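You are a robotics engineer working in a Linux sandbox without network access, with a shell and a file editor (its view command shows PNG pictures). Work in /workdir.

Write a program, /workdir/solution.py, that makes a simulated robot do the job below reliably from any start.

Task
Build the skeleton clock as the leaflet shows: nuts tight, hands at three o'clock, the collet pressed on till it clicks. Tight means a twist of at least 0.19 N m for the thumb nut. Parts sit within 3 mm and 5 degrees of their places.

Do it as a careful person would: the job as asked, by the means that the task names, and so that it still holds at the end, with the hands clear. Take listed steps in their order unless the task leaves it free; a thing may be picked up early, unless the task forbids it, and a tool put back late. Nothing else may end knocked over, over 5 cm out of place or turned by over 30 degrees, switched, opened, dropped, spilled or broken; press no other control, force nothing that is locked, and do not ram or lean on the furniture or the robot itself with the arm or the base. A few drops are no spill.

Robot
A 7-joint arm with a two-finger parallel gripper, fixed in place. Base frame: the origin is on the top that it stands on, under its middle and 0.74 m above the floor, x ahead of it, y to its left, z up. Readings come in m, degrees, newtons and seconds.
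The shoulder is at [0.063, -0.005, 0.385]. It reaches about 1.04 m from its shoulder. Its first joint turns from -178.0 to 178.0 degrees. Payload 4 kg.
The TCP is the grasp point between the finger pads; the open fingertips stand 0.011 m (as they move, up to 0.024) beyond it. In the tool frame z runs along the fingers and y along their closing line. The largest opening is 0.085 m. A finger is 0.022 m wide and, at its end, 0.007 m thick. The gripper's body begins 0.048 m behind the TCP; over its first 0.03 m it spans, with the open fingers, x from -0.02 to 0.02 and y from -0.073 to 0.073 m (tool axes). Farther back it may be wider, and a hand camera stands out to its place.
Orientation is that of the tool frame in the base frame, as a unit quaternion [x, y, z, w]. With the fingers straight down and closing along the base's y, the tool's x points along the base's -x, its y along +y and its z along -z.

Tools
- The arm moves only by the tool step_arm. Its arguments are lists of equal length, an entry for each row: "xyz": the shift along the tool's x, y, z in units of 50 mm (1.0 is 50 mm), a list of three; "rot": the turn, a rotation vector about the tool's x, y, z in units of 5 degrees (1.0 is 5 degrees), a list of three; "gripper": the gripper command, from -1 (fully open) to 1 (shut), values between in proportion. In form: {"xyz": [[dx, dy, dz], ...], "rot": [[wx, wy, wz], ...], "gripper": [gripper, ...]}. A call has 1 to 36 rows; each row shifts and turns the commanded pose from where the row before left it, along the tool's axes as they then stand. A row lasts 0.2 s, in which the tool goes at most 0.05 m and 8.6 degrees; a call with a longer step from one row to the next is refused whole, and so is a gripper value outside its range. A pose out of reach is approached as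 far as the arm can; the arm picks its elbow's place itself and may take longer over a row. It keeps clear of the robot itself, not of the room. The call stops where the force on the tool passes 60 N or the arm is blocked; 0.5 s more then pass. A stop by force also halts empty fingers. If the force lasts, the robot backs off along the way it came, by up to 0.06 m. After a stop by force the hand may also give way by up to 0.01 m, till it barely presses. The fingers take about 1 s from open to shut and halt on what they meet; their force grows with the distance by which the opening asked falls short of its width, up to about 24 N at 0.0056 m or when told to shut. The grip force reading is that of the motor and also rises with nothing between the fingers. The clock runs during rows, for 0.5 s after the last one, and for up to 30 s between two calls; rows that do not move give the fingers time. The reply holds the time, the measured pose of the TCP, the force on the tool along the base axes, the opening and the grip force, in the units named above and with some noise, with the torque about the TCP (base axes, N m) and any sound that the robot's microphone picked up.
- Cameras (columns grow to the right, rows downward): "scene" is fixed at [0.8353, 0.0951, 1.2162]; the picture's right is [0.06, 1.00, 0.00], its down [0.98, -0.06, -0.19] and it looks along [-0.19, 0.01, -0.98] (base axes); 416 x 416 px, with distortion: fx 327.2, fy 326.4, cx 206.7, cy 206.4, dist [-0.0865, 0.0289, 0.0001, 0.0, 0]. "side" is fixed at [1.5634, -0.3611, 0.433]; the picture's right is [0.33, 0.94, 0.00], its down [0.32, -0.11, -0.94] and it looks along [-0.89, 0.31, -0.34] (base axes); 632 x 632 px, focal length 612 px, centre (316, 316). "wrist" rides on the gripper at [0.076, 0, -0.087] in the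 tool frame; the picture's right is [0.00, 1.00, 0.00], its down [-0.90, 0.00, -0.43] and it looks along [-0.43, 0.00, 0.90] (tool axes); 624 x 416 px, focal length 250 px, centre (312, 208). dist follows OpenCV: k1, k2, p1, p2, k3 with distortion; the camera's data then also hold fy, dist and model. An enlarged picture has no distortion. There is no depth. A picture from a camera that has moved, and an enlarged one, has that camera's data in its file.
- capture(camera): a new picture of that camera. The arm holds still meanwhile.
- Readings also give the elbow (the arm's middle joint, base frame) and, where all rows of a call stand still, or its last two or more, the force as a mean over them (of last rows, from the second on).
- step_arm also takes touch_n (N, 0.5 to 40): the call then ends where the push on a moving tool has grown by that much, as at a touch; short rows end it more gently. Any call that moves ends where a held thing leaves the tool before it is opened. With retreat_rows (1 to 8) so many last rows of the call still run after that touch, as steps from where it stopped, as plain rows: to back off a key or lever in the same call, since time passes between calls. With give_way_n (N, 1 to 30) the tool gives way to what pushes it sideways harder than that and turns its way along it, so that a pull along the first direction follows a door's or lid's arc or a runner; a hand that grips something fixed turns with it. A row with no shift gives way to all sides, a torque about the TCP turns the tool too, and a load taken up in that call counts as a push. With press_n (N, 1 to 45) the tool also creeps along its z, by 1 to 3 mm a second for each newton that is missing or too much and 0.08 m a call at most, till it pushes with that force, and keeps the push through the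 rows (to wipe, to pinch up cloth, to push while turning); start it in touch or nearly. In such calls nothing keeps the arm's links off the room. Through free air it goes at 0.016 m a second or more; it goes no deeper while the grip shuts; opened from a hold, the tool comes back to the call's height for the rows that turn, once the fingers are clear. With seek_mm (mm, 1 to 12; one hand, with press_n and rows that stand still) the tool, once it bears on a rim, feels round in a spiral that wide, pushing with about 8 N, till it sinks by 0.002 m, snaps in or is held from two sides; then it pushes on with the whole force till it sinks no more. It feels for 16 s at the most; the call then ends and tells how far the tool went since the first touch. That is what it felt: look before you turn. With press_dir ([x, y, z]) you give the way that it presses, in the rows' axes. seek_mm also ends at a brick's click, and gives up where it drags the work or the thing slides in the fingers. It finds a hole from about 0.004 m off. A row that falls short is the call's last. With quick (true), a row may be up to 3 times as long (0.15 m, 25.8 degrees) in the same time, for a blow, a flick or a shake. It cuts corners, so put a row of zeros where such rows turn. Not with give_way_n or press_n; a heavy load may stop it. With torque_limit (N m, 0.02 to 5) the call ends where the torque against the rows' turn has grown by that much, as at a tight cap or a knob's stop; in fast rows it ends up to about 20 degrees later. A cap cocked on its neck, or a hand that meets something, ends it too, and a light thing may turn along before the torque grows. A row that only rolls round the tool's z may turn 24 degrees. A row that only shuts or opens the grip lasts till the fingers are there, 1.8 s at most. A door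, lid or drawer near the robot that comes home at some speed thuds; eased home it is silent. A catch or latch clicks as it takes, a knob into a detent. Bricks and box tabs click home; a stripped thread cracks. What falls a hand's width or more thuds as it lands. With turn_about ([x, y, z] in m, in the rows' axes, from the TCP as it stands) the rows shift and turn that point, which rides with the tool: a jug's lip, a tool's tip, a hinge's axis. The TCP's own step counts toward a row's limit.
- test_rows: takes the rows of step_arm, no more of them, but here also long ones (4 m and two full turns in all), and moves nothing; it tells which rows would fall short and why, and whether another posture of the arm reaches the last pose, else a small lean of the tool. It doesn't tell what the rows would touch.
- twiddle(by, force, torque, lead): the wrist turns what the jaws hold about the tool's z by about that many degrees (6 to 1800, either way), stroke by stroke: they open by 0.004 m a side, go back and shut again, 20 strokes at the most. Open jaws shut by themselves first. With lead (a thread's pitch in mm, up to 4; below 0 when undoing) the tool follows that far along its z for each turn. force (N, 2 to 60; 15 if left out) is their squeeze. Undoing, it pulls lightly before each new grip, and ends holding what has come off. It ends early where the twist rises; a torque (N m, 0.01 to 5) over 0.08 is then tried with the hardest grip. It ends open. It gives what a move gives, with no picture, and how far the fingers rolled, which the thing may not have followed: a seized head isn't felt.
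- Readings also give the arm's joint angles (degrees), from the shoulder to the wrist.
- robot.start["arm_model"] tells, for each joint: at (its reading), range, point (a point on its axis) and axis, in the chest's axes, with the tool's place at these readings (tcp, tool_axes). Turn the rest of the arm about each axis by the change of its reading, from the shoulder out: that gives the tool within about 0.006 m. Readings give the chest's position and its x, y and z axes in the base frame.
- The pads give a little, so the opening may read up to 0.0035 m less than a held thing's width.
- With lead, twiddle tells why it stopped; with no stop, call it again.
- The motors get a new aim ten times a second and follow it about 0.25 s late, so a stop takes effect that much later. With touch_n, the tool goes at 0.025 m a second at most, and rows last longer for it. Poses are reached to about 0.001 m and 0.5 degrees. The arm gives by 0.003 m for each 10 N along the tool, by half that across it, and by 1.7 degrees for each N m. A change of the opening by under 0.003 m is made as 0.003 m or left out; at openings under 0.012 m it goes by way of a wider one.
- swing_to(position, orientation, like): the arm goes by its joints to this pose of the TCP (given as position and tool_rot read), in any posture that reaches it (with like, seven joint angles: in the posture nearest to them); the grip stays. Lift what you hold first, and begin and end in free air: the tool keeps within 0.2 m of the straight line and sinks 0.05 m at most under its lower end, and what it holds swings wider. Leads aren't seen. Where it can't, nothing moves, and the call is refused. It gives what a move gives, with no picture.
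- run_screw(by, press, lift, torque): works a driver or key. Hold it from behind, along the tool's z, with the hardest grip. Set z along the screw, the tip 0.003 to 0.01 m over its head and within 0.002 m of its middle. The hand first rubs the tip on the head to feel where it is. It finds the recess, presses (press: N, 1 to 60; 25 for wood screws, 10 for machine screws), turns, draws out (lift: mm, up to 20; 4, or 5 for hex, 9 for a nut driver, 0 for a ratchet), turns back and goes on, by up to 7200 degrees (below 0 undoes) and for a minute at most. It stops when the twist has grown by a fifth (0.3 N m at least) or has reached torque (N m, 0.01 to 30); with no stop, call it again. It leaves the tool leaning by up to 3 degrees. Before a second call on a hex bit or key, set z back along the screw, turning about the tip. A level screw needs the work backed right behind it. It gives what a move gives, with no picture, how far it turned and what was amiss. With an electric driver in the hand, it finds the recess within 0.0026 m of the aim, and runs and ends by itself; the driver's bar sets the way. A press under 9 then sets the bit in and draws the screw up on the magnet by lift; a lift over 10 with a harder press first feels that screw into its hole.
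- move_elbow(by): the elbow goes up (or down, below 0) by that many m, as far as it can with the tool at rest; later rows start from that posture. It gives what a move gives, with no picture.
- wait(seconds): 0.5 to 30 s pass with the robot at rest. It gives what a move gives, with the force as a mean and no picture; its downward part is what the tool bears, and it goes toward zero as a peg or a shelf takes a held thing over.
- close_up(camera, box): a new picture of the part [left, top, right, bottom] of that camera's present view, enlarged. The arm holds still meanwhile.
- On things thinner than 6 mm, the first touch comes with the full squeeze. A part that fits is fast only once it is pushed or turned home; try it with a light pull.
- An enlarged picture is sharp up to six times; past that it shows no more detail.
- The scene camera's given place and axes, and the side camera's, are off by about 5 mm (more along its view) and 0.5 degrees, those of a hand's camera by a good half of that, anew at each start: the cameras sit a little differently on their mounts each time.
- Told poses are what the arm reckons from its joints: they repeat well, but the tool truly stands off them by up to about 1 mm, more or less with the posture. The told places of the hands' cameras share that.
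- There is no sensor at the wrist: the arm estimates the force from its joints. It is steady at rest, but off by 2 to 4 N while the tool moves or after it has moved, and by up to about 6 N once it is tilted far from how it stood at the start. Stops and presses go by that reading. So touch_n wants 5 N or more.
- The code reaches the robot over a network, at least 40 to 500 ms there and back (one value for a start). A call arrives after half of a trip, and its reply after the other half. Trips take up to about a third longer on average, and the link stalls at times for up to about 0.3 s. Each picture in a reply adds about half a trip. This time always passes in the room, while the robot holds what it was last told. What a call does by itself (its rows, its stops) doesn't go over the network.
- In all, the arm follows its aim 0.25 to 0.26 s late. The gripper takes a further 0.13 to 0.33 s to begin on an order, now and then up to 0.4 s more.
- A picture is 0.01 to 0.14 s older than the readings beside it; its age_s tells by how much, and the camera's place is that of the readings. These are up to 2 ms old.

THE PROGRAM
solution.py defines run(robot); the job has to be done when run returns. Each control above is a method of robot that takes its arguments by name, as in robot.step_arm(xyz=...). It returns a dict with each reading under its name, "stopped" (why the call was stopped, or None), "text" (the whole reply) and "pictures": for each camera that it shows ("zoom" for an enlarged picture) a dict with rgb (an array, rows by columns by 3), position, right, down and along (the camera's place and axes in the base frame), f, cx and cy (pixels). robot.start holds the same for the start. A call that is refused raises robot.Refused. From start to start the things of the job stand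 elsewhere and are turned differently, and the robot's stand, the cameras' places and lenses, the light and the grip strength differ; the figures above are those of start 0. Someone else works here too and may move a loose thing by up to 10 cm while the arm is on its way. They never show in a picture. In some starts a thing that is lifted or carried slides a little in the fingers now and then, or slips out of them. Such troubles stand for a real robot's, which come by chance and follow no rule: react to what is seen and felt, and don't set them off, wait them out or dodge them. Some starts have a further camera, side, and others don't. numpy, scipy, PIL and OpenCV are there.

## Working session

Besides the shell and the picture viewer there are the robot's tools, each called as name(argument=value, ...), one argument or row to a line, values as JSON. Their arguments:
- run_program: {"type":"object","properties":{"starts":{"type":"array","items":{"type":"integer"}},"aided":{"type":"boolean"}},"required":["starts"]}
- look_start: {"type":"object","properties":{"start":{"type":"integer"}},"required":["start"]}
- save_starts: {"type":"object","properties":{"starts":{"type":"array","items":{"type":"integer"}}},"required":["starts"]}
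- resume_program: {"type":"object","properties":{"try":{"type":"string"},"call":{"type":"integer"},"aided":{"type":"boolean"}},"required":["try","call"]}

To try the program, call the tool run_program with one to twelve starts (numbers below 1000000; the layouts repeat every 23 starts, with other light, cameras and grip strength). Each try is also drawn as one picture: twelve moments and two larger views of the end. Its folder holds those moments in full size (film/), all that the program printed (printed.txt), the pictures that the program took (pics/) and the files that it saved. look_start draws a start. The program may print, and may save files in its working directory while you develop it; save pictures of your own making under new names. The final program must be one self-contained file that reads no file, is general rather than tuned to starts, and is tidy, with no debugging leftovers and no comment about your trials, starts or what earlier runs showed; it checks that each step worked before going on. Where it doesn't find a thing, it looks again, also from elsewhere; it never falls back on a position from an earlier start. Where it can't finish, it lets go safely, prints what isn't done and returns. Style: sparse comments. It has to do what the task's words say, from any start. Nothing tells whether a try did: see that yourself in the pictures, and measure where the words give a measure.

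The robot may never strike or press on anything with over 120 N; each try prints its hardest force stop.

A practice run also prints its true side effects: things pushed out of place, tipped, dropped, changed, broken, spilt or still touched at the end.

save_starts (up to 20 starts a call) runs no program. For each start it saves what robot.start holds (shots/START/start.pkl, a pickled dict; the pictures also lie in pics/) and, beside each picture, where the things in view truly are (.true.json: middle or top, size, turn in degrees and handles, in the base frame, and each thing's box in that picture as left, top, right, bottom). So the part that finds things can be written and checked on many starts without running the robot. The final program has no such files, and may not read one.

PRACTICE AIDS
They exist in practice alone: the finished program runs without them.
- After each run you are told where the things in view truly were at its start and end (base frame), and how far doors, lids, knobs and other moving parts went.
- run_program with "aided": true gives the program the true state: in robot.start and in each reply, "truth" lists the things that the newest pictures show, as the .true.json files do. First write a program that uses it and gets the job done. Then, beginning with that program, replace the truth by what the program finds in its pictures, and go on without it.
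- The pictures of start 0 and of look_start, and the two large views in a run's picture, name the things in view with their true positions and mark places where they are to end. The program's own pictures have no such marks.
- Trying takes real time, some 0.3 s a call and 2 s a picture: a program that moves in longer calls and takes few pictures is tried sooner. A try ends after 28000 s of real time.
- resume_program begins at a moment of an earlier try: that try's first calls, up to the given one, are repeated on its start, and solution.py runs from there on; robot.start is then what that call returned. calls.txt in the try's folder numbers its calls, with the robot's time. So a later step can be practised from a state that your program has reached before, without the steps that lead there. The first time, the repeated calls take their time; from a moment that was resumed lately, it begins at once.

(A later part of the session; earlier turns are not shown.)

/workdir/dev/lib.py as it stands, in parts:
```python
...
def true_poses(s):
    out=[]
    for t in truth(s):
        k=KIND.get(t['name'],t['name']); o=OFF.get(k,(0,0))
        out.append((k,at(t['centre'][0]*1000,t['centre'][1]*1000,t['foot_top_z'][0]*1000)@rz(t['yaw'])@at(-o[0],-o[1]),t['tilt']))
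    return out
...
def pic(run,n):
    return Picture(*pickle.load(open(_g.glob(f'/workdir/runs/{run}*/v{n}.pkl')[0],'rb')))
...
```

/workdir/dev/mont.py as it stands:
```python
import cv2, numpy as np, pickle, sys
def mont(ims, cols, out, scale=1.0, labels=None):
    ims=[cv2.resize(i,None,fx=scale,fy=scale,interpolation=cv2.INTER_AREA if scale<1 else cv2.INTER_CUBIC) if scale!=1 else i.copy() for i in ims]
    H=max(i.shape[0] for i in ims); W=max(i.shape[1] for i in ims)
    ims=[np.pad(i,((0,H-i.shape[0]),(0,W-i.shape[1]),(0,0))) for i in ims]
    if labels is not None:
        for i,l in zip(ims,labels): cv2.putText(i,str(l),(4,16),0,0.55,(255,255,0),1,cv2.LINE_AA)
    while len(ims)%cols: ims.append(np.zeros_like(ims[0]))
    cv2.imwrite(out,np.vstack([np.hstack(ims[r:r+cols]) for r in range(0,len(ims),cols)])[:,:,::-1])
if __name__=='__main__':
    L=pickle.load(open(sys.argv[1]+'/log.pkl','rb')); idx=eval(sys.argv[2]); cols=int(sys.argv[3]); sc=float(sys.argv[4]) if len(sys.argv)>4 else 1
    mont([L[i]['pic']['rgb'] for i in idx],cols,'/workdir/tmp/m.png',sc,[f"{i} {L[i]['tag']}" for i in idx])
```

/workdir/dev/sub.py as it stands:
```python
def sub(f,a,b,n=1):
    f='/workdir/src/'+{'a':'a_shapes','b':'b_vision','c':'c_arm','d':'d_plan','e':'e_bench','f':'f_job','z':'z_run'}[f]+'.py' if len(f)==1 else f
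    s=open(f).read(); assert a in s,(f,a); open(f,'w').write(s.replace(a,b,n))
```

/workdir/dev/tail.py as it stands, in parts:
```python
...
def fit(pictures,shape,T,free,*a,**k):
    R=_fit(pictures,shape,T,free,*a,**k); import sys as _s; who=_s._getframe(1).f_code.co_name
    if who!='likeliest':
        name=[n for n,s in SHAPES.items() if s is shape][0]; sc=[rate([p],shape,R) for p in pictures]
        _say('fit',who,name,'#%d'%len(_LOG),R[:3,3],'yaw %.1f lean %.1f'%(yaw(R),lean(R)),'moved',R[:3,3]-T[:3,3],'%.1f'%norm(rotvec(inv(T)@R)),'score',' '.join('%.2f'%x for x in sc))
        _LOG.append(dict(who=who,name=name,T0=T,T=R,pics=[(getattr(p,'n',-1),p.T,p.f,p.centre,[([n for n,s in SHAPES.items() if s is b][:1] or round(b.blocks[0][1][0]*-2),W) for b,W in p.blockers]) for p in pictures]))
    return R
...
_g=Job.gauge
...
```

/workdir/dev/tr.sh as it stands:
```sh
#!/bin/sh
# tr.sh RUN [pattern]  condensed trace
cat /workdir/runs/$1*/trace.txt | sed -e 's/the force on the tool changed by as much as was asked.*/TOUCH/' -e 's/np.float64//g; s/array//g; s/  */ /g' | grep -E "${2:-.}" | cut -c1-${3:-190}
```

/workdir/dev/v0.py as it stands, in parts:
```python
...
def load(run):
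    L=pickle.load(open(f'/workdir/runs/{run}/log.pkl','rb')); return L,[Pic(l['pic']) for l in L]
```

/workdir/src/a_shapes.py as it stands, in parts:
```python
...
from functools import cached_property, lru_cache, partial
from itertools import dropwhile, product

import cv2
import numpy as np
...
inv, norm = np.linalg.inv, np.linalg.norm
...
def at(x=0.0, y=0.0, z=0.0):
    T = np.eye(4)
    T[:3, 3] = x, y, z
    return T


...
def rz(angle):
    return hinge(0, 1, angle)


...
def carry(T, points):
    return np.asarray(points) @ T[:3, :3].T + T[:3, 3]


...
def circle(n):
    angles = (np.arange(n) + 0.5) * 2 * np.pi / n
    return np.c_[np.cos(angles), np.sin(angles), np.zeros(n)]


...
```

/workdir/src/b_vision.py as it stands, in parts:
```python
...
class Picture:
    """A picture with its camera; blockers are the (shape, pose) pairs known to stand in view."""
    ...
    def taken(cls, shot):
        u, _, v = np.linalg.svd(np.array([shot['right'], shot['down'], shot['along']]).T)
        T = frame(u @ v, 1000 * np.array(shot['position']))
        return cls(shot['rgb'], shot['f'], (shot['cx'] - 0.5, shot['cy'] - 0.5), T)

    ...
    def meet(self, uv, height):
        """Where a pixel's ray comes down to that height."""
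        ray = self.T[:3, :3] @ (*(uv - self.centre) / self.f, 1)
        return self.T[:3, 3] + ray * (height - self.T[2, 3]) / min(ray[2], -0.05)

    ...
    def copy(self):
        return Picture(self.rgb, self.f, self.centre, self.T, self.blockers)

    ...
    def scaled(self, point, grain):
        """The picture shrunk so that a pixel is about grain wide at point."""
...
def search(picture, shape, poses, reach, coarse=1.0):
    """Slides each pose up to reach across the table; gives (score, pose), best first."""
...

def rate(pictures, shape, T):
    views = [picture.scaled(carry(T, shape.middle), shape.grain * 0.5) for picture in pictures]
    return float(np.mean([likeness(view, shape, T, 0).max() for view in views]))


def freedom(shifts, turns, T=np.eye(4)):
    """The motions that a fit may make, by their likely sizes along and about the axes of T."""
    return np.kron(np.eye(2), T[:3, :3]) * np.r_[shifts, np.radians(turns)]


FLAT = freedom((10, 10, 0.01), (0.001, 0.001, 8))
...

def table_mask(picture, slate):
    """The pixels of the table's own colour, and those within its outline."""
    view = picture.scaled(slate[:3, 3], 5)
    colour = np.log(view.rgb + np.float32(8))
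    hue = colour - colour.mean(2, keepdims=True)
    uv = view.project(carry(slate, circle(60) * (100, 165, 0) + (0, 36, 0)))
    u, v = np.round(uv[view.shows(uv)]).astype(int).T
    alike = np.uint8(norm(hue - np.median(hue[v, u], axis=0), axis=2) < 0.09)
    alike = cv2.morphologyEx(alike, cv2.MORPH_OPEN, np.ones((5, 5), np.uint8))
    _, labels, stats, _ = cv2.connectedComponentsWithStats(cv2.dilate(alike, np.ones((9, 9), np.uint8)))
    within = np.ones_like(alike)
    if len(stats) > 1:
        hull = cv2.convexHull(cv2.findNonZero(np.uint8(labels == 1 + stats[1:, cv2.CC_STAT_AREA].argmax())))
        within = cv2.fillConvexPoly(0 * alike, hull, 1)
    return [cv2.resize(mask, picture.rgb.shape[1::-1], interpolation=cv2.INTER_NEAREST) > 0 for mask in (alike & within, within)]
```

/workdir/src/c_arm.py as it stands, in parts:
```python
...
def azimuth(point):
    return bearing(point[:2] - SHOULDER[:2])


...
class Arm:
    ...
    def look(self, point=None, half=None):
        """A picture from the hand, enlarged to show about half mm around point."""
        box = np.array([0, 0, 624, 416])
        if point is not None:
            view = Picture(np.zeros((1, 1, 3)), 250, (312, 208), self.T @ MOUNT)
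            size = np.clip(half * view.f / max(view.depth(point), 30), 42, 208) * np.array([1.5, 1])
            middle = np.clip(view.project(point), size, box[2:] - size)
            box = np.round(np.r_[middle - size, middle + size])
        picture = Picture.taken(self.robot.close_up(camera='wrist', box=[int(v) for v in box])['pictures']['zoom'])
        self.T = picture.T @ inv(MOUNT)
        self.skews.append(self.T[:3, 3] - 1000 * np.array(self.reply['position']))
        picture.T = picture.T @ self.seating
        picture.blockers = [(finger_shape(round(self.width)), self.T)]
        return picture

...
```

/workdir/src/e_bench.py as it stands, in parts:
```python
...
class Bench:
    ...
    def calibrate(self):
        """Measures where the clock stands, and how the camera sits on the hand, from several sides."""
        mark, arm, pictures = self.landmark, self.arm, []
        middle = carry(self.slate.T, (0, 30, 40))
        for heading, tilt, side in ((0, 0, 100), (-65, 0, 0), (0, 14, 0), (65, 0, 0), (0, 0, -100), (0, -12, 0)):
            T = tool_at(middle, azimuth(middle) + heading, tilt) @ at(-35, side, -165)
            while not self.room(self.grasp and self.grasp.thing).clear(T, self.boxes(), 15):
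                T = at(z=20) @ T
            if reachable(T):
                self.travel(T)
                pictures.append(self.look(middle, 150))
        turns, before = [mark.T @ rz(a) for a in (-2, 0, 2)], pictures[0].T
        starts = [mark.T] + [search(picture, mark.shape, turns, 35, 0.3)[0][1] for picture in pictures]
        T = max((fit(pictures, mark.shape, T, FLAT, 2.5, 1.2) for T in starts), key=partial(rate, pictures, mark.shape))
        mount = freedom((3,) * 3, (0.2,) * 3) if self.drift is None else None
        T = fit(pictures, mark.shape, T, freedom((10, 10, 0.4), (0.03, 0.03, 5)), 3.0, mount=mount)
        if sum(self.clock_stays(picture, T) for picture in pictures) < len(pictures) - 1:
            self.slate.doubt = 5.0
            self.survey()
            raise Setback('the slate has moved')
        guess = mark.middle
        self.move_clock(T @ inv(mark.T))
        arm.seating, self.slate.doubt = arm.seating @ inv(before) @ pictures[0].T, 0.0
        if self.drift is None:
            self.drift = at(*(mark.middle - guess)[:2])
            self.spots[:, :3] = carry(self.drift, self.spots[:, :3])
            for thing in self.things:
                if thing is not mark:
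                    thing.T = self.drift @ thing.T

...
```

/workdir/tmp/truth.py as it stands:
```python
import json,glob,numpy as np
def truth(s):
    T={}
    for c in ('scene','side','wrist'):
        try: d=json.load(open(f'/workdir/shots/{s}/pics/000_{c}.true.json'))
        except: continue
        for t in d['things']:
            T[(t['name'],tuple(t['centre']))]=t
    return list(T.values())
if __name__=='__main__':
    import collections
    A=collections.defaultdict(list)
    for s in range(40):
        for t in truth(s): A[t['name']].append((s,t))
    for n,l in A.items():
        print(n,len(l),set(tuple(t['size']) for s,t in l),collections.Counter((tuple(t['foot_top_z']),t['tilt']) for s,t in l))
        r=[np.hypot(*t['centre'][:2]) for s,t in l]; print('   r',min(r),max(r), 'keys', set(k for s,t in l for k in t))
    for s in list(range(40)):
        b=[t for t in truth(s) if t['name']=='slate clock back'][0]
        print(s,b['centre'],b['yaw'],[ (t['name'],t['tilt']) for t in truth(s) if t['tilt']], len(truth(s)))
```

```bash
cd /workdir; cat > tmp/e.py <<'E'
exec(open('dev/sub.py').read())
sub('b','''def rate(pictures, shape, T):
    views = [picture.scaled(carry(T, shape.middle), shape.grain * 0.5) for picture in pictures]''','''def rate(pictures, shape, T, pixel=None):
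    views = [picture.scaled(carry(T, shape.middle), pixel or shape.grain * 0.5) for picture in pictures]''')
sub('b','''def table_mask(''','''def register(pictures, shape, guess, mount):
    """The pose of a large flat thing in views from several sides, and the correction to the camera's seat."""
    def attempt(T):
        views = [picture.copy() for picture in pictures]
        T = fit(views, shape, T, FLAT, 2.5, 1.2)
        T = fit(views, shape, T, freedom((10, 10, 0.4), (0.03, 0.03, 5)), 3.0, mount=mount)
        return rate(views, shape, T, 0.7), T, inv(pictures[0].T) @ views[0].T

    turns = [guess @ rz(a) for a in (-2, 0, 2)]
    starts = [guess] + [search(picture, shape, turns, 50, 0.3)[0][1] for picture in pictures]
    best = max(map(attempt, starts), key=itemgetter(0))
    return max(best, *(attempt(at(*shift) @ best[1]) for shift in 5 * circle(6)), key=itemgetter(0))[1:]


def table_mask(''')
sub('a','''from itertools import dropwhile, product
''','''from itertools import dropwhile, product
from operator import itemgetter
''')
sub('e','''        turns, before = [mark.T @ rz(a) for a in (-2, 0, 2)], pictures[0].T
        starts = [mark.T] + [search(picture, mark.shape, turns, 35, 0.3)[0][1] for picture in pictures]
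        T = max((fit(pictures, mark.shape, T, FLAT, 2.5, 1.2) for T in starts), key=partial(rate, pictures, mark.shape))
        mount = freedom((3,) * 3, (0.2,) * 3) if self.drift is None else None
        T = fit(pictures, mark.shape, T, freedom((10, 10, 0.4), (0.03, 0.03, 5)), 3.0, mount=mount)
''','''        mount = freedom((3,) * 3, (0.2,) * 3) if self.drift is None else None
        T, correction = register(pictures, mark.shape, mark.T, mount)
        for picture in pictures:
            picture.T = picture.T @ correction
''')
sub('e','arm.seating @ inv(before) @ pictures[0].T, 0.0','arm.seating @ correction, 0.0')
sub('c','''        """A picture from the hand, enlarged to show about half mm around point."""
        box = np.array([0, 0, 624, 416])
        if point is not None:''','''        """A picture from the hand, enlarged to show about half mm around point if that is given."""
        box = np.array([0, 0, 624, 416])
        if half:''')
import re
for f in 'bdef':
    import glob
    p=glob.glob(f'src/{f}_*.py')[0]; t=open(p).read()
    t=re.sub(r'key=lambda (pair|option): \1\[0\]','key=itemgetter(0)',t); open(p,'w').write(t)
E
python3 tmp/e.py; dev/tr.sh 025_start23 . 200 | awk -F'[][ ]' '$2>=350 && $2<=385' | grep -v ' fit ' | cut -c1-200
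```

```text
[350 712s] move_elbow 0 {'by': 0.2} [338. 310.2 57.4] F [ 0.7 -1.6 1.1] w 14.0 [ 12 68 -58 111 -103 -54 176] {'out of reach, approached as far as the arm can': 'row 1'}
[351 720s] step_arm 36 [522. -8.2 156.5] F [-1. -1. 0.4] w 14.0 [ -38 62 -68 101 -116 -66 67] 
[352 722s] step_arm 7 [524.4 -44.5 156.8] F [-1.7 -0.2 -0.6] w 14.0 [ -42 61 -67 100 -117 -65 57] 
[353 722s] look p353 f 250
[353 722s] clock_stays True 0.83 0.83
[353 722s] gauged minute hand [-0.4 0.1 0. ] [-0. 0.8 0.5] 0.74 
[354 724s] step_arm 6 [524.8 -44.9 140.7] F [-0.6 -1.9 3.6] w 14.0 [ -42 62 -66 100 -116 -63 58] 
[355 724s] look p355 f 524
[355 724s] gauged minute hand [-0.3 0. 0.1] [ 0.1 -1.6 0.1] 0.83 
[356 727s] step_arm 3 [526.2 -44.4 138.2] F [-0.7 -1.8 3. ] w 14.0 [ -41 62 -65 100 -115 -64 56] 
[357 728s] step_arm 3 [526.8 -45.2 137.2] F [-0.7 -2.3 4. ] w 14.0 [ -41 62 -65 100 -115 -64 56] 
[358 729s] step_arm 3 [526.3 -45.1 137.7] F [-0.8 -1.5 1.6] w 14.0 [ -40 62 -64 101 -115 -63 56] 
[359 732s] step_arm 9 {'touch_n': 8} [526.3 -44.4 115.4] F [-1.8 -0.7 4.5] w 14.0 [ -40 64 -62 101 -112 -61 55] 
[359 732s] release at [-0.1 0.2 88.8]
[360 733s] step_arm 1 [526.4 -44.4 114.3] F [ 0.2 -0.7 3.2] w 20.7 [ -40 64 -62 101 -112 -61 55] 
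[361 734s] step_arm 5 [525.4 -43.9 147.1] F [-0.2 -2.1 -0.7] w 20.7 [ -41 61 -65 101 -116 -64 57] 
[362 734s] look p362 f 635
[362 734s] confirm minute hand OK [-0.4 0.2 -0.1] yaw -0.6 lean 0.6
[362 734s] STEP collet cpu 173
[363 738s] move_elbow 0 {'by': 0.2} [525.6 -43.9 147.2] F [-0.4 -1.3 0.3] w 20.7 [ -18 42 -20 101 -157 -40 89] {'out of reach, approached as far as the arm can': 'row 1'}
[364 741s] step_arm 12 [750.5 -97.2 108.3] F [-1.5 -1.4 2.7] w 60.8 [ -16 75 -32 36 -148 -74 144] 
[365 741s] look p365 f 548
[366 745s] move_elbow 0 {'by': 0.2} [750.4 -97. 108.2] F [-1.2 0.3 0.6] w 60.8 [ -16 75 -31 36 -149 -74 145] {'out of reach, approached as far as the arm can': 'row 1'}
[367 749s] step_arm 19 [758.4 12.5 107.7] F [-0.2 -0.5 1.7] w 60.8 [-12 88 -90 34 -91 -92 176] {'out of reach, approached as far as the arm can': 'row 13 (row 13: joint 7 at its end (1 is at the shoul
[368 750s] step_arm 7 [757.5 11.4 146.1] F [-1.2 -0.7 0.3] w 60.8 [-12 86 -92 34 -90 -95 175] {'out of reach, approached as far as the arm can': 'row 2 (row 2: joint 7 at its end (1 is at the shoulder
[369 752s] step_arm 10 [598.4 8. 380.7] F [ 0.4 -2. -0.4] w 60.8 [ -30 60 -93 65 -117 -105 141] 
[370 756s] move_elbow 0 {'by': 0.2} [599. 8.5 380.4] F [-2.1 -1.3 1.4] w 60.8 [ -12 35 -25 65 -166 -82 170] {'out of reach, approached as far as the arm can': 'row 1'}
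[371 767s] swing_to 0 {'position': [0.5999268958729131, 0.008885218795301438, 0.38], 'like': [0.94279353937286, 35, 0, 60, 0, 85, 0], 'orientation': [0.9999661549239746, 0.008227332894801237, 5.037788
[372 769s] step_arm 16 [728.9 29.9 379.3] F [-0.7 -0.5 0.8] w 60.8 [ 2 65 -4 2 4 113 20] {'out of reach, approached as far as the arm can': 'row 6 (row 6: joint 4 at its end (1 is at the shoulder); sh
[373 770s] step_arm 1 [728.6 30. 380.7] F [ 0.5 -0.7 0.1] w 60.8 [ 2 65 -4 2 4 113 20] 
[374 772s] step_arm 5 [598.6 24.3 379.7] F [ 0.7 -0.7 1.1] w 60.8 [ 4 33 2 66 -1 81 1] 
[375 773s] move_elbow 0 {'by': 0.2} [598.7 24.3 379.9] F [-0.2 -1. 0.8] w 60.8 [ 4 33 2 66 -1 81 1] {'out of reach, approached as far as the arm can': 'row 1'}
[375 773s] SETBACK the arm did not get there
[375 773s] STEP collet cpu 175
[376 776s] step_arm 16 [728.2 32.6 379.4] F [-0.6 -0.5 0.6] w 60.8 [ 3 64 0 3 0 113 20] {'out of reach, approached as far as the arm can': 'row 6 (row 6: joint 4 at its end (1 is at the shoulder); sho
[377 776s] step_arm 1 [728.2 32.2 380.3] F [-1.7 -1.5 0.5] w 60.8 [ 3 64 0 2 0 113 20] 
[378 779s] step_arm 5 [598.2 26.5 380.6] F [ 0.1 -3.3 0.5] w 60.8 [ 4 33 2 66 -1 81 1] 
[379 780s] move_elbow 0 {'by': 0.2} [598.7 26.1 380.5] F [ 1.3 -2.3 1.9] w 60.8 [ 4 33 2 66 -1 81 1] {'out of reach, approached as far as the arm can': 'row 1'}
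[380 782s] step_arm 16 [728.4 32.9 380.1] F [-2. -1.9 1.2] w 60.8 [ 3 65 0 1 0 114 20] {'out of reach, approached as far as the arm can': 'row 6 (row 6: joint 4 at its end (1 is at the shoulder); shor
[381 783s] step_arm 1 [728.4 32.8 380.6] F [-2. -1.9 1.3] w 60.8 [ 3 65 0 1 0 114 20] 
[382 785s] step_arm 5 [597.6 27.1 380.2] F [ 0.8 -1.3 2.4] w 60.8 [ 4 33 2 66 -1 81 1] 
[383 786s] move_elbow 0 {'by': 0.2} [598.1 26.8 380. ] F [ 1.4 -0.5 2.1] w 60.8 [ 4 33 2 66 -1 81 1] {'out of reach, approached as far as the arm can': 'row 1'}
[383 786s] SETBACK the arm did not get there
[383 786s] STEP collet cpu 175
[384 788s] step_arm 16 [728.5 33.8 380.3] F [-0.3 -1.5 0.5] w 60.8 [ 3 65 0 1 0 114 20] {'out of reach, approached as far as the arm can': 'row 6 (row 6: joint 4 at its end (1 is at the shoulder); sho
[385 789s] step_arm 1 [728.5 33.8 380.2] F [-0.3 -1.6 0.4] w 60.8 [ 3 65 0 1 0 114 20] 
```

```bash
cd /workdir; for r in 23 24 25 29 33 36 38 41; do python3 - <<E
import re
prev=None;n=0
for l in open('runs/025_start$r/trace.txt'):
    m=re.search(r'w [\d.]+ \[([-\d ]+)\]',l)
    if m:
        j=list(map(int,m.group(1).split())); bad=j[5]<15 or abs(j[4])>90
        if bad and not pb: print($r,'\n ',re.sub(' +',' ',prev)[:130].strip(),'\n ',re.sub(' +',' ',l)[:200].strip())
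        pb=bad; prev=l
    elif prev is None: pb=False
E
done
```

```text
23 
  [76 155s] step_arm 3 [427.9 -51.2 127.8] F [ 0.2 -0.1 1.8] w 14.8 [-10 36 -2 120 2 24 -12] 
  [77 160s] step_arm 19 {'touch_n': 8} [427.5 -51.5 61.9] F [-0.8 -0.5 3.8] w 14.8 [ -9 46 -1 121 2 13 -12]
23 
  [103 205s] step_arm 11 [325.5 -60.7 145.7] F [ 0.7 -3.2 -0.1] w 60.1 [-18 28 -7 138 13 16 5] 
  [105 209s] step_arm 8 [329.7 26.7 105.8] F [-0.8 -0.3 1.5] w 32.0 [ 4 35 -2 139 16 6 -1]
23 
  [126 245s] step_arm 8 [397. 94.1 105.6] F [-0.5 -1.2 0.9] w 31.6 [ 13 38 -3 125 7 17 -21] 
  [128 247s] step_arm 3 [398.2 93.7 86.7] F [-0.6 -1.2 1. ] w 18.7 [ 13 41 -3 125 7 14 -21]
23 
  [238 490s] step_arm 6 [515.5 -66.4 125.2] F [-0.1 -2.5 0. ] w 20.7 [-24 48 -19 96 12 45 41] 
  [240 495s] step_arm 18 [ 925.3 -166.7 79.1] F [-0.4 -1. 0.7] w 59.7 [-6 77 10 50 -9 10 -4]
24 
  [14 48s] step_arm 16 [497.4 -44.4 204.7] F [ 0.8 -0.2 0.7] w 85.1 [ 7 32 19 105 -15 45 -55] 
  [16 51s] step_arm 15 [433.4 -64.9 191.6] F [1.7 0.2 0.9] w 85.1 [-11 23 -1 130 2 13 -2]
24 
  [43 99s] step_arm 13 [364.8 -29. 141.3] F [ 0.7 -0.2 1. ] w 60.1 [ -4 30 2 132 -2 18 -14] 
  [45 102s] step_arm 8 [ 349. -111.8 106.6] F [0.6 0.6 0.5] w 36.0 [-20 36 2 133 -5 11 -10]
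24 
  [60 128s] step_arm 12 [ 301.7 -145.2 142.2] F [-0.3 -0.1 1.5] w 60.1 [-37 29 -8 136 14 16 33] 
  [62 132s] step_arm 10 [297.2 -58.6 107.9] F [ 0.9 -0.5 0.8] w 36.0 [-13 35 0 140 5 10 9]
24 
  [84 168s] step_arm 3 [ 203.1 -113. 77.7] F [0.2 0.3 0.7] w 22.8 [-36 45 4 137 -7 19 8] 
  [85 170s] step_arm 8 {'touch_n': 9} [ 194.3 -105.8 46.7] F [0.9 0.6 2. ] w 22.8 [-37 51 2 138 -8 11 8]
25 
  [15 50s] move_elbow 0 {'by': 0.2} [446. -67.7 205.3] F [0.2 0.2 0.8] w 85.1 [ 7 28 23 114 -16 41 -53] {'out of reach, approached a 
  [16 54s] step_arm 15 [381.1 -82.4 191.8] F [1. 1.2 0.3] w 85.1 [-14 19 1 139 -1 8 1]
25 
  [26 75s] step_arm 8 [ 343.2 -185.1 106.8] F [ 0.6 -1.2 0.5] w 36.3 [-31 37 3 128 -8 15 -7] 
  [28 78s] step_arm 3 [ 342.6 -184.8 87.1] F [-0.3 1.4 0.7] w 23.2 [-32 40 2 128 -8 12 -7]
25 
  [38 94s] step_arm 3 [ 378.9 -103. 127.5] F [-0.4 0.6 0.8] w 15.2 [-19 34 -2 128 3 18 -4] 
  [39 99s] step_arm 19 {'touch_n': 8} [ 380. -103.2 61.6] F [ 0.5 -0.1 7.9] w 15.2 [-18 45 0 128 3 7 -4]
25 
  [41 103s] step_arm 7 [ 379.2 -102.7 111.2] F [ 0.4 0.2 -1.4] w 22.8 [-19 36 -1 128 3 15 -4] 
  [43 106s] step_arm 8 [ 279. -120.1 140.8] F [3.4 0.3 0.2] w 60.0 [-31 27 -3 142 8 10 7]
25 
  [68 154s] step_arm 3 [ 163.7 -138.7 77.8] F [-1. -0.2 -0.3] w 22.8 [-40 45 4 140 12 15 5] 
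  [69 156s] step_arm 8 {'touch_n': 9} [ 152.8 -133.8 45.2] F [-1.5 -0.3 0.3] w 22.8 [-40 52 6 141 13 6 5]
25 
  [161 343s] step_arm 3 [478.9 -88.1 129.2] F [-0.8 0.9 0.7] w 11.5 [ -4 38 9 115 -9 23 -11] 
  [162 347s] step_arm 17 {'touch_n': 8} [479.1 -88.5 71.5] F [0.5 1.2 1.7] w 11.5 [ -6 46 6 115 -10 14 -10] stopped in row 17: the force on the tool changed by as much as was asked; the commanded pose n
25 
  [212 464s] step_arm 3 [420.6 -62.9 132.8] F [ 1.5 -1. 0.6] w 11.5 [ 0 35 15 123 -22 24 -24] 
  [213 468s] step_arm 17 {'touch_n': 8} [420.7 -63.2 76.2] F [ 3. -2.1 5.9] w 11.5 [ -5 43 8 124 -26 14 -21]
29 
  [13 47s] step_arm 17 [456.6 2.7 205.6] F [-1.1 -1.1 -0.5] w 85.2 [ 20 29 27 113 -20 42 -50] 
  [15 51s] step_arm 15 [395.5 -24.8 191.1] F [ 0.8 -0.2 -0.4] w 85.2 [ -3 19 2 138 -6 8 6]
29 
  [21 61s] step_arm 8 [468.6 -30.6 208.1] F [-0.6 -1.4 -0.3] w 85.2 [-4 36 1 98 -1 59 1] 
  [23 68s] step_arm 13 [ 298.6 -139.3 141.5] F [-0.4 -0.5 -0.2] w 60.3 [-32 28 -2 138 3 14 44]
29 
  [37 90s] step_arm 3 [374.9 -25.4 127.6] F [-2.6 -0.3 -1.7] w 15.3 [ 0 34 6 127 -6 24 12] 
  [38 95s] step_arm 19 {'touch_n': 8} [375.5 -25.7 61.8] F [-0.8 -1.2 1.3] w 15.3 [ -2 45 3 127 -7 12 13] stopped in row 18: the force on the tool changed by as much as was asked; the commanded pose now
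29 
  [41 99s] step_arm 7 [379.1 -25.4 112.4] F [-0.8 -1.6 -0.4] w 23.1 [ 0 37 5 126 -6 21 12] 
  [43 102s] step_arm 9 [327.6 -12.9 141. ] F [-0.3 -0.6 0.1] w 60.0 [ 3 28 8 139 -16 14 -2]
29 
  [58 130s] step_arm 7 [455.7 56.8 111.5] F [ 0.4 -0.5 -0.8] w 22.8 [ 10 40 3 115 -3 25 3] 
  [60 135s] step_arm 16 [ 254.3 -198.3 139. ] F [ 1.1 -0.9 -1. ] w 59.7 [-48 29 -2 138 5 14 42]
29 
  [84 181s] step_arm 3 [200.6 -56.4 76.7] F [-0.4 -0.9 -0.9] w 22.8 [-19 47 5 138 -9 20 10] 
  [85 183s] step_arm 8 {'touch_n': 9} [186.8 -50.8 45.8] F [ 0.1 -1. 0.1] w 22.8 [-19 54 3 140 -10 12 11]
29 
  [200 404s] step_arm 13 [ 282.8 -157.7 159.3] F [ 0. 0.6 -1.2] w 60.3 [-25 25 14 138 -18 19 1] 
  [202 410s] step_arm 11 [ 241.4 -239.3 74. ] F [-0.4 0.7 0.7] w 32.4 [-52 42 2 134 -17 4 25]
29 
  [238 476s] step_arm 3 [379.9 51.1 117.6] F [-0.5 0.1 -0.8] w 14.1 [ 9 35 0 129 1 17 -3] 
  [239 479s] step_arm 12 {'touch_n': 8} [379.9 50.8 83. ] F [-0.6 -0.3 0.8] w 14.1 [ 9 41 0 129 1 11 -3] stopped in row 11: the force on the tool changed by as much as was asked; the commanded pose now
29 
  [291 592s] step_arm 3 [837.7 192.1 60. ] F [-0.7 -1.1 -0.7] w 14.1 [ 11 79 -20 36 30 49 -28] 
  [292 596s] step_arm 20 [476.9 -47.8 159. ] F [-0.1 -1.7 0.6] w 14.1 [-14 31 -6 130 37 -1 -27]
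29 
  [305 618s] step_arm 17 [445.6 4.7 204.8] F [ 0.1 -1. -0.7] w 20.7 [ 4 27 5 115 -4 38 -65] 
  [307 621s] step_arm 15 [383.7 -22. 192.1] F [-0.3 0.4 -0.4] w 20.7 [-10 19 -7 139 18 9 -18]
29 
  [341 687s] step_arm 17 [445.9 6. 204.7] F [-0.3 -1.1 0.1] w 20.7 [ 14 27 18 115 -13 39 -56] 
  [343 691s] step_arm 15 [383.9 -21. 191.5] F [-0.2 -0.3 -0.1] w 20.7 [ -6 19 -2 140 4 8 -4]
33 
  [24 77s] step_arm 12 [344. -63.2 141.4] F [-0.2 -1.2 0.6] w 60.5 [ -8 29 6 135 -11 17 -5] 
  [26 82s] step_arm 8 [ 317.3 -145.8 106.8] F [-0.2 0. 0. ] w 36.5 [-26 36 4 135 -15 10 0]
33 
  [41 112s] step_arm 10 [ 311.1 -139.5 140.4] F [-0.3 -0.6 0.6] w 60.0 [-23 29 8 136 -14 16 -2] 
  [43 117s] step_arm 10 [ 189.7 -256.8 133.1] F [ 0.4 -0.5 0.8] w 60.0 [-61 30 3 136 -6 14 24]
33 
  [79 191s] step_arm 7 [ 592.3 -215.9 111.6] F [ 0.1 -0.3 0.4] w 22.7 [-20 54 4 78 -5 49 -1] 
  [81 196s] step_arm 19 [ 179.3 -245.2 140.6] F [ 1.3 -0.1 0.1] w 60.0 [-66 28 -2 138 5 14 43]
33 
  [220 500s] step_arm 10 [ 240. -314.5 74.4] F [ 0.1 -1. 1.6] w 32.0 [-50 44 14 124 -37 17 54] 
  [222 502s] step_arm 3 [ 240.4 -314.7 55.3] F [ 0.5 -1.3 1.6] w 18.7 [-52 47 11 123 -38 13 55]
33 
  [292 668s] step_arm 3 [854.8 31.1 51.6] F [-0.4 -2.4 -0.7] w 14.0 [ 8 80 5 32 10 52 -57] 
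  [293 673s] step_arm 23 [360. 22.4 61.6] F [-0.5 -0.1 1.5] w 14.0 [-34 62 7 138 82 -49 28]
33 
  [306 714s] swing_to 0 {'position': [0.5988605142091097, -0.035062033972572515, 0.38], 'like': [-3.722816294230872, 35, 0, 60, 0, 8 
  [307 718s] step_arm 18 [352.5 -69. 112.3] F [-0.2 -1.2 1.8] w 60.7 [-14 35 -1 134 2 11 14]
33 
  [309 726s] step_arm 13 [387. 99.3 104.4] F [ 0.7 -1.6 0.9] w 60.7 [ 23 38 9 127 -20 16 -24] 
  [311 731s] step_arm 16 [364.1 31.8 59.2] F [-0.9 -0.3 0.6] w 33.5 [ 7 45 2 134 -40 2 -37]
36 
  [14 48s] step_arm 16 [505.1 -1.2 205.4] F [0.7 2.1 1.1] w 85.1 [ 16 34 24 104 -18 46 -52] 
  [16 51s] step_arm 15 [444.1 -27.8 191.3] F [0.2 0.5 1.1] w 85.1 [ -2 23 2 130 -3 13 3]
36 
  [24 66s] step_arm 11 [339.3 -39.2 141.3] F [0.4 0.9 0.5] w 60.5 [ -5 28 4 137 -6 15 -12] 
  [26 70s] step_arm 8 [ 316.5 -122.5 106.5] F [0.6 1.1 1.3] w 36.4 [-24 35 2 137 -9 7 -6]
36 
  [37 86s] step_arm 3 [436.6 -37.1 127.9] F [0.3 1.5 1. ] w 15.0 [ -6 36 0 119 0 24 -6] 
  [38 90s] step_arm 19 {'touch_n': 8} [436.4 -37.8 61.7] F [1.3 0.3 2.5] w 15.0 [ -6 46 0 120 0 14 -6] stopped in row 18: the force on the tool changed by as much as was asked; the commanded pose now li
36 
  [43 98s] step_arm 11 [340.3 -23.1 141.6] F [1.5 0. 1.3] w 59.8 [ 2 28 9 137 -15 15 -31] 
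  [45 102s] step_arm 10 [285.3 -91.5 106.8] F [0. 0.8 1.5] w 36.0 [-24 35 0 140 -7 10 -6]
36 
  [89 187s] step_arm 3 [234.3 -99. 50. ] F [ 0. -1.4 0.4] w 14.7 [-36 52 0 128 -8 25 -1] 
  [90 190s] step_arm 24 [ 238. -174. 152.6] F [ 0. 0.6 -0.2] w 14.7 [-47 24 -2 145 0 8 11] {'out of reach, approached as far as the arm can': 'row 9 (row 9: joint 4 at its end (1 is at the shoulder); sh
36 
  [103 217s] move_elbow 0 {'by': 0.2} [ 109.5 -337.2 59.9] F [0.4 2.4 2.1] w 23.1 [-148 78 -23 115 -49 39 174] {'out of reach, appro 
  [104 221s] step_arm 17 [ 212.1 -278.3 132.8] F [-0.8 0.6 -0.1] w 59.8 [-106 60 -72 129 -105 -59 123] {'the upper arm leant on something, up to 9 N': ''}
38 
  [27 82s] step_arm 4 [420.4 -44.1 84.8] F [-0.5 -0.9 1. ] w 23.2 [ -5 42 3 123 -8 15 -6] 
  [28 85s] step_arm 8 {'touch_n': 9} [419.9 -44.1 52.4] F [ 0.4 -0.4 1.2] w 23.2 [ -5 47 2 123 -9 10 -6]
38 
  [54 142s] step_arm 9 [367.1 -74.5 142. ] F [-0.2 -1.4 0.7] w 60.0 [-15 30 -2 130 3 19 12] 
  [56 146s] step_arm 8 [379.9 7.7 106.5] F [-1.5 0. 0.5] w 36.1 [ -1 37 -3 131 7 13 9]
38 
  [93 223s] step_arm 14 [355.6 28.3 142.1] F [ 0. -1.5 -0.3] w 60.0 [ 6 29 2 134 -3 17 -13] 
  [95 227s] step_arm 8 [352.3 -58.5 107.4] F [-0.8 -2. 0.9] w 36.1 [-10 36 2 135 -6 10 -9]
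38 
  [310 813s] step_arm 11 {'touch_n': 8} [579.6 45.4 100.7] F [ 0.2 -1.5 2.5] w 12.0 [ -3 47 -10 105 17 17 -6] stopped in row 3: the 
  [311 831s] step_arm 4 {'press_n': 8, 'seek_mm': 4, 'press_dir': [-0.22452281850602138, 0.0040742689017475055, 0.974460314380749]} [576.9 42.7 96.7] F [-0.2 0.1 8.2] w 12.0 [ -5 47 -10 108 18 12 -3] {'
41 
  [49 108s] step_arm 13 [ 324.4 -194.6 140.9] F [ 1.3 -0.5 -0.1] w 60.1 [-35 31 2 128 -3 20 18] 
  [51 111s] step_arm 8 [ 362.5 -123.2 107. ] F [ 1.3 -0.4 1.1] w 35.9 [-22 37 0 130 0 14 16]
41 
  [64 134s] step_arm 7 [ 570.8 -202.9 111.9] F [ 1.9 -0.8 0.2] w 23.1 [-18 52 7 84 -7 45 3] 
  [66 138s] step_arm 15 [ 250. -170.4 131. ] F [ 2.2 -0.7 0.4] w 60.1 [-44 30 -2 142 9 8 39]
41 
  [70 148s] step_arm 21 [ 252.2 -102.9 97.2] F [0.7 0.7 1.7] w 35.9 [-37 39 3 138 -31 19 1] 
  [72 150s] step_arm 3 [250.3 -98.4 78.4] F [0.6 0.1 2.2] w 23.1 [-39 43 0 138 -33 14 2]
41 
  [163 311s] step_arm 18 [920.8 96.1 110.1] F [ 1.5 0. -0.8] w 60.1 [ 4 78 -4 29 1 43 8] 
  [165 315s] step_arm 8 [928.1 186.8 85.7] F [ 2.1 -1.3 -0.7] w 31.9 [12 77 0 48 1 10 0]
41 
  [172 324s] step_arm 3 [954.6 192.1 82.2] F [ 2.9 -0.3 -1.8] w 11.5 [12 82 0 35 1 18 0] 
  [173 329s] step_arm 20 [528.9 57. 94.6] F [ 1.4 0.5 -1.1] w 11.5 [-33 59 -25 131 31 -36 32]
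```

```bash
cd /workdir; f(){ dev/tr.sh 025_start$1 . 260 | awk -F'[][ ]' "\$2>=$2 && \$2<=$3" | grep -vE ' fit |look p|identified|clock_stays|gauged' | sed -E -e 's/F \[[^]]*\]//' -e 's/step_arm //' -e "s/\{'out of reach, approached as far as the arm can':/OOR/" | cut -c1-170; }; f 36 84 112; echo; f 23 238 256
```

```text
[84 177s] 12 [ 249.7 -113.7 62.1]  w 36.0 [-36 52 0 120 -7 38 -1] 
[85 177s] grasp 4.5s cost 25.4 [-29.8 200.7 28.2 -14.2 -25. -0. ] -> [-76.1 356.9 42.4 62.9 65.2 0. ] hold at [ 3. 0. -3.] ASIDE
[86 183s] 3 [ 240. -104.7 47.4]  w 22.7 [-36 52 0 127 -8 26 -1] 
[87 184s] 6 {'touch_n': 9} [233.9 -99. 28.3]  w 22.7 [-36 56 -1 128 -8 22 0] 
[88 186s] 1 [233.9 -99. 28.3]  w 14.7 [-36 56 -1 128 -8 22 0] 
[89 187s] 3 [234.3 -99. 50. ]  w 14.7 [-36 52 0 128 -8 25 -1] 
[90 190s] 24 [ 238. -174. 152.6]  w 14.7 [-47 24 -2 145 0 8 11] OOR 'row 9 (row 9: joint 4 at its end (1 is at the shoulder); short by 0.015 m and 6.0 degrees)'}
[91 193s] 6 [ 236.6 -173.6 379.7]  w 14.7 [-99 -12 -43 118 -10 67 26] 
[92 196s] 10 [ 445.3 -378.1 381.3]  w 14.7 [-66 39 -43 65 26 85 -17] 
[93 197s] move_elbow 0 {'by': 0.2} [ 445. -377.7 381.6]  w 14.7 [-58 35 -25 65 14 82 -10] OOR 'row 1'}
[94 203s] 24 [ 145. -346.4 77.3]  w 14.7 [-159 89 -46 118 -9 21 133] 
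[96 205s] 3 [ 144.7 -345.4 67.2]  w 14.7 [-159 90 -46 118 -8 21 133] 
[97 206s] 3 [ 145.6 -345.2 67.2]  w 14.7 [-160 90 -46 118 -8 21 134] 
[98 208s] 3 [ 145.8 -345.2 68.2]  w 14.7 [-160 90 -46 118 -8 21 134] 
[99 210s] 16 {'touch_n': 8} [ 145. -345.8 42.9]  w 14.7 [-159 93 -44 116 -6 21 134] stopped in row 9: TOUCH
[100 211s] 10 {'touch_n': 8} [ 144.8 -345.8 42.9]  w 14.7 [-159 93 -44 116 -6 21 134] stopped in row 3: TOUCH
[100 211s] release at [-471.4 59.5 0.5]
[101 212s] 1 [ 144.7 -345.8 42.8]  w 23.1 [-159 93 -44 116 -6 21 134] 
[102 214s] 6 [ 109.5 -337.1 59.9]  w 23.1 [-163 89 -44 115 -5 27 133] 
[102 214s] STEP pillar cpu 101
[103 217s] move_elbow 0 {'by': 0.2} [ 109.5 -337.2 59.9]  w 23.1 [-148 78 -23 115 -49 39 174] OOR 'row 1'}
[104 221s] 17 [ 212.1 -278.3 132.8]  w 59.8 [-106 60 -72 129 -105 -59 123] {'the upper arm leant on something, up to 9 N': ''}
[105 221s] grasp 0.4s cost 0.6 [-73.4 366.6 47.1 15. 0. -0. ] -> [ -7.6 583.9 62.6 -6. 0. -0. ] hold at [ -0. 0. -14.] 
[106 224s] move_elbow 0 {'by': 0.2} [ 212.2 -278.1 133.1]  w 59.8 [ -79 35 -24 130 -142 -22 160] OOR 'row 1'}
[107 227s] 8 [ 163.7 -350.2 98.5]  w 36.0 [ -92 44 -26 122 -133 -25 150] 
[108 227s] grasp 0.5s cost 0.6 [-73.5 366.6 45.9 15. 0. -0. ] -> [ -7.6 583.9 62.6 -6.1 0. -0. ] hold at [ 0. -0. -14.] 
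[109 229s] 4 [ 163.6 -349.7 77.5]  w 23.1 [ -90 46 -23 122 -130 -21 147] 
[110 230s] 3 [ 163.8 -351. 77.7]  w 23.1 [ -90 46 -23 122 -130 -22 147] 
[111 232s] 8 {'touch_n': 9} [ 163.4 -351. 46.8]  w 23.1 [ -86 50 -17 122 -126 -16 143] 
[112 234s] 3 [ 163.4 -351. 46.7]  w 23.1 [ -86 50 -16 122 -126 -16 143] 

[238 490s] 6 [515.5 -66.4 125.2]  w 20.7 [-24 48 -19 96 12 45 41] 
[239 490s] confirm plate OK [ 0.6 0.1 -0.4] yaw -0.1 lean 0.1
[239 490s] STEP bell cpu 140
[240 495s] 18 [ 925.3 -166.7 79.1]  w 59.7 [-6 77 10 50 -9 10 -4] 
[242 499s] 10 [ 886.2 -341.7 73.3]  w 59.7 [-27 80 -7 44 -3 12 14] 
[243 499s] grasp 0.5s cost 23.6 [-17. 956.2 40.9 -0. 60. -0. ] -> [ 67.1 441.6 41.7 -31. 60. 0. ] hold at [-7. -0. -2.] ASIDE
[244 503s] 8 [ 941. -270.5 59.8]  w 33.5 [-18 85 -4 47 -7 -11 11] 
[245 503s] grasp 0.6s cost 23.5 [-17.1 956.1 41.3 -0. 60. -0. ] -> [ 67.1 441.6 41.7 -31.1 60. -0. ] hold at [-7. 0. -2.] ASIDE
[246 505s] 3 [ 956.8 -274.9 50.8]  w 20.7 [-18 88 -4 39 -7 -8 10] 
[247 506s] 3 [ 956.7 -275.2 50.8]  w 20.7 [-18 88 -4 39 -7 -8 10] 
[248 508s] 5 {'touch_n': 9} [ 973. -280. 41.8]  w 20.7 [-17 93 -1 29 -9 -2 10] 
[249 509s] 1 [ 973. -280.1 41.9]  w 14.0 [-17 93 -1 29 -8 -2 10] 
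[250 511s] 3 [ 972.8 -280.8 62.9]  w 14.0 [-18 90 -1 32 -8 -2 10] 
[251 519s] 36 [382.4 419. 151.5]  w 14.0 [ 66 57 -11 131 -46 -72 1] 
[252 522s] 12 [230.4 404.4 76.8]  w 14.0 [ 86 76 -17 135 -54 -90 -15] 
[254 523s] 3 [229.6 405.7 67. ]  w 14.0 [ 87 78 -16 134 -54 -92 -16] 
[255 525s] 3 [229.6 405.5 66.8]  w 14.0 [ 87 78 -16 134 -54 -92 -16] 
[256 526s] 3 [229.5 406.2 67.2]  w 14.0 [ 87 78 -16 134 -54 -91 -16] 
```

```bash
cd /workdir; ls runs/025_start36 | grep -v pkl | head; ls runs/025_start36/film | head -30; python3 - <<'E'
exec(open('/workdir/dev/lib.py').read())
print([ (s,int(min(azimuth(T[:,3]) for k,T,t in true_poses(s))),int(max(azimuth(T[:,3]) for k,T,t in true_poses(s)))) for s in range(23)])
E
```

```text
calls.txt
clock.txt
film
film.png
pics
printed.txt
solution.py
trace.txt
00_0s.png
01_51s.png
02_66s.png
03_84s.png
04_104s.png
05_118s.png
06_143s.png
07_167s.png
08_197s.png
09_234s.png
10_261s.png
11_299s.png
[(0, -39, 54), (1, -53, 21), (2, -60, 21), (3, -31, 59), (4, -56, 24), (5, -53, 22), (6, -54, 26), (7, -58, 15), (8, -53, 20), (9, -58, 16), (10, -61, 21), (11, -54, 20), (12, -54, 24), (13, -52, 20), (14, -54, 24), (15, -59, 23), (16, -53, 21), (17, -25, 65), (18, -73, 17), (19, -53, 20), (20, -66, 15), (21, -58, 15), (22, -47, 25)]
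```

View /workdir/start0/pics/000_side.png

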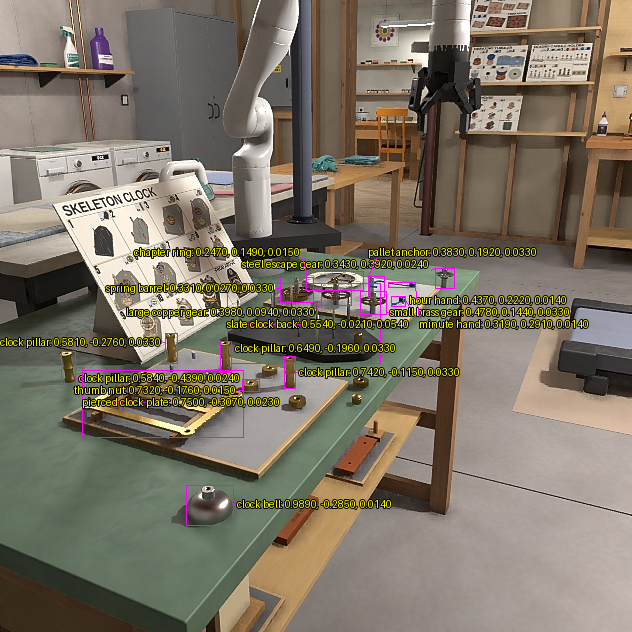

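```bash
cd /workdir; python3 - <<'E'
exec(open('/workdir/dev/lib.py').read())
ims=[cv2.imread(f'runs/025_start36/film/{n}.png')[:,:,::-1] for n in ('08_197s','09_234s')]
print([i.shape for i in ims])
p=pic('025_start36',[int(f.split('/v')[-1][:-4]) for f in sorted(_g.glob('runs/025_start36/v*.pkl'),key=lambda f:int(f.split('/v')[-1][:-4]))][0])
im=cv2.resize(p.rgb,None,fx=0.6,fy=0.6,interpolation=cv2.INTER_AREA)
mont([cv2.resize(i,(im.shape[1],im.shape[1]*i.shape[0]//i.shape[1])) for i in ims[:1]]+[im],2,'tmp/m.png',1,['a','b'])
E
```

```text
[(400, 640, 3), (400, 640, 3)]
```

View /workdir/tmp/m.png

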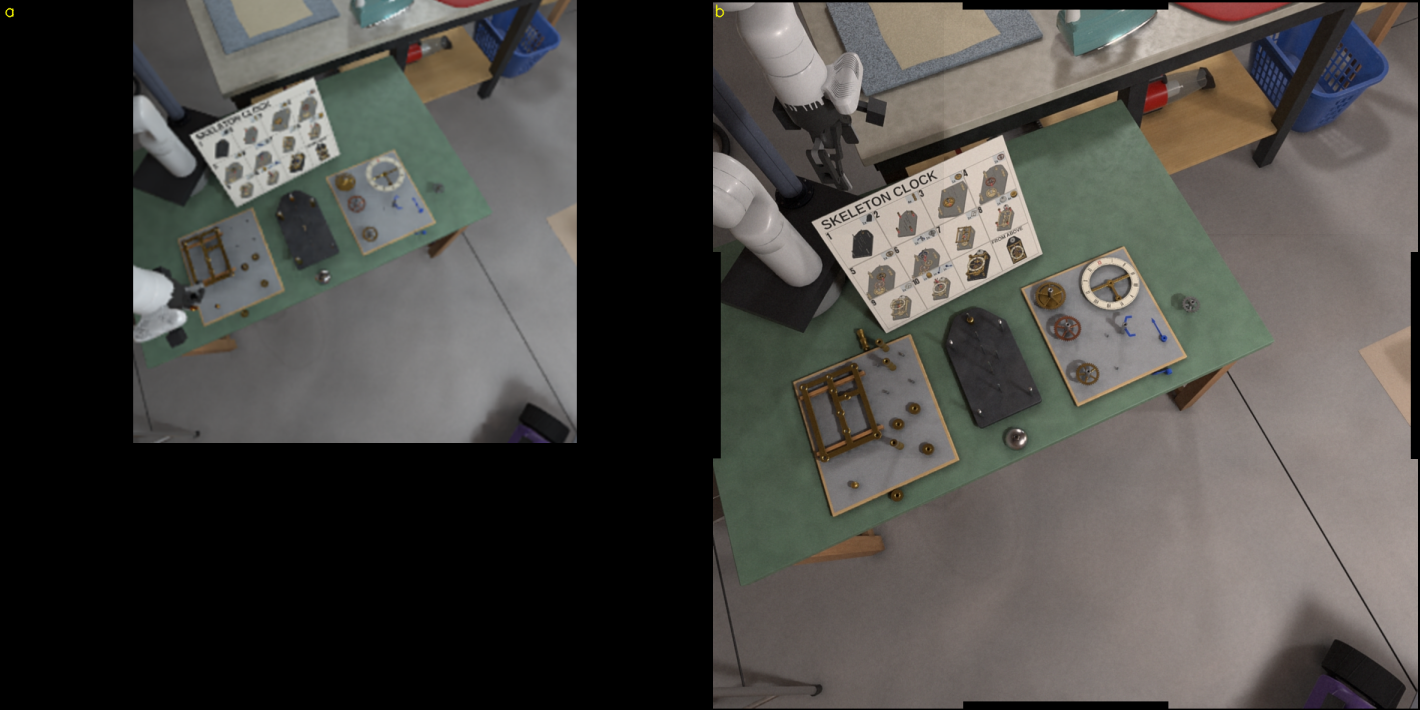

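```bash
cd /workdir; python3 - <<'E'
exec(open('/workdir/dev/lib.py').read())
p=pic('025_start36',[int(f.split('/v')[-1][:-4]) for f in sorted(_g.glob('runs/025_start36/v*.pkl'),key=lambda f:int(f.split('/v')[-1][:-4]))][0])
for uv,z in (((795-713,193),100),((713+22-713,105),300),((790-713,268),100),((803-713,332),100),((722-713,295),100),((842-713,190),100)):
    print(p.meet(np.array(uv)/0.6,z))
import json
j=json.load(open('start0/pics/000_side.json')); j['rgb']=np.zeros((2,2,3),np.uint8); s=Picture.taken(j)
print(s.meet(np.array([303,222]),100), s.meet(np.array([252,236]),100), s.meet(np.array([293,222]),100),s.meet(np.array([313,222]),100))
E
grep -l "leant" runs/*/trace.txt; grep -h "leant" runs/*/trace.txt | cut -c1-200 | head
```

```text
[-64.95 176.37 100.  ]
[-119.52  226.02  300.  ]
[ 26.13  -3.35 100.  ]
[ 131.06 -129.19  100.  ]
[ -80.18 -113.27  100.  ]
[ 35.67 222.15 100.  ]
[-53.65 175.64 100.  ] [ 76.03  -3.24 100.  ] [-63.02 149.22 100.  ] [-44.27 202.06 100.  ]
runs/025_start36/trace.txt
[104 221s]     step_arm 17  [ 212.1 -278.3  132.8] F [-0.8  0.6 -0.1] w 59.8 [-106   60  -72  129 -105  -59  123]  {'the upper arm leant on something, up to 9 N': ''}
```

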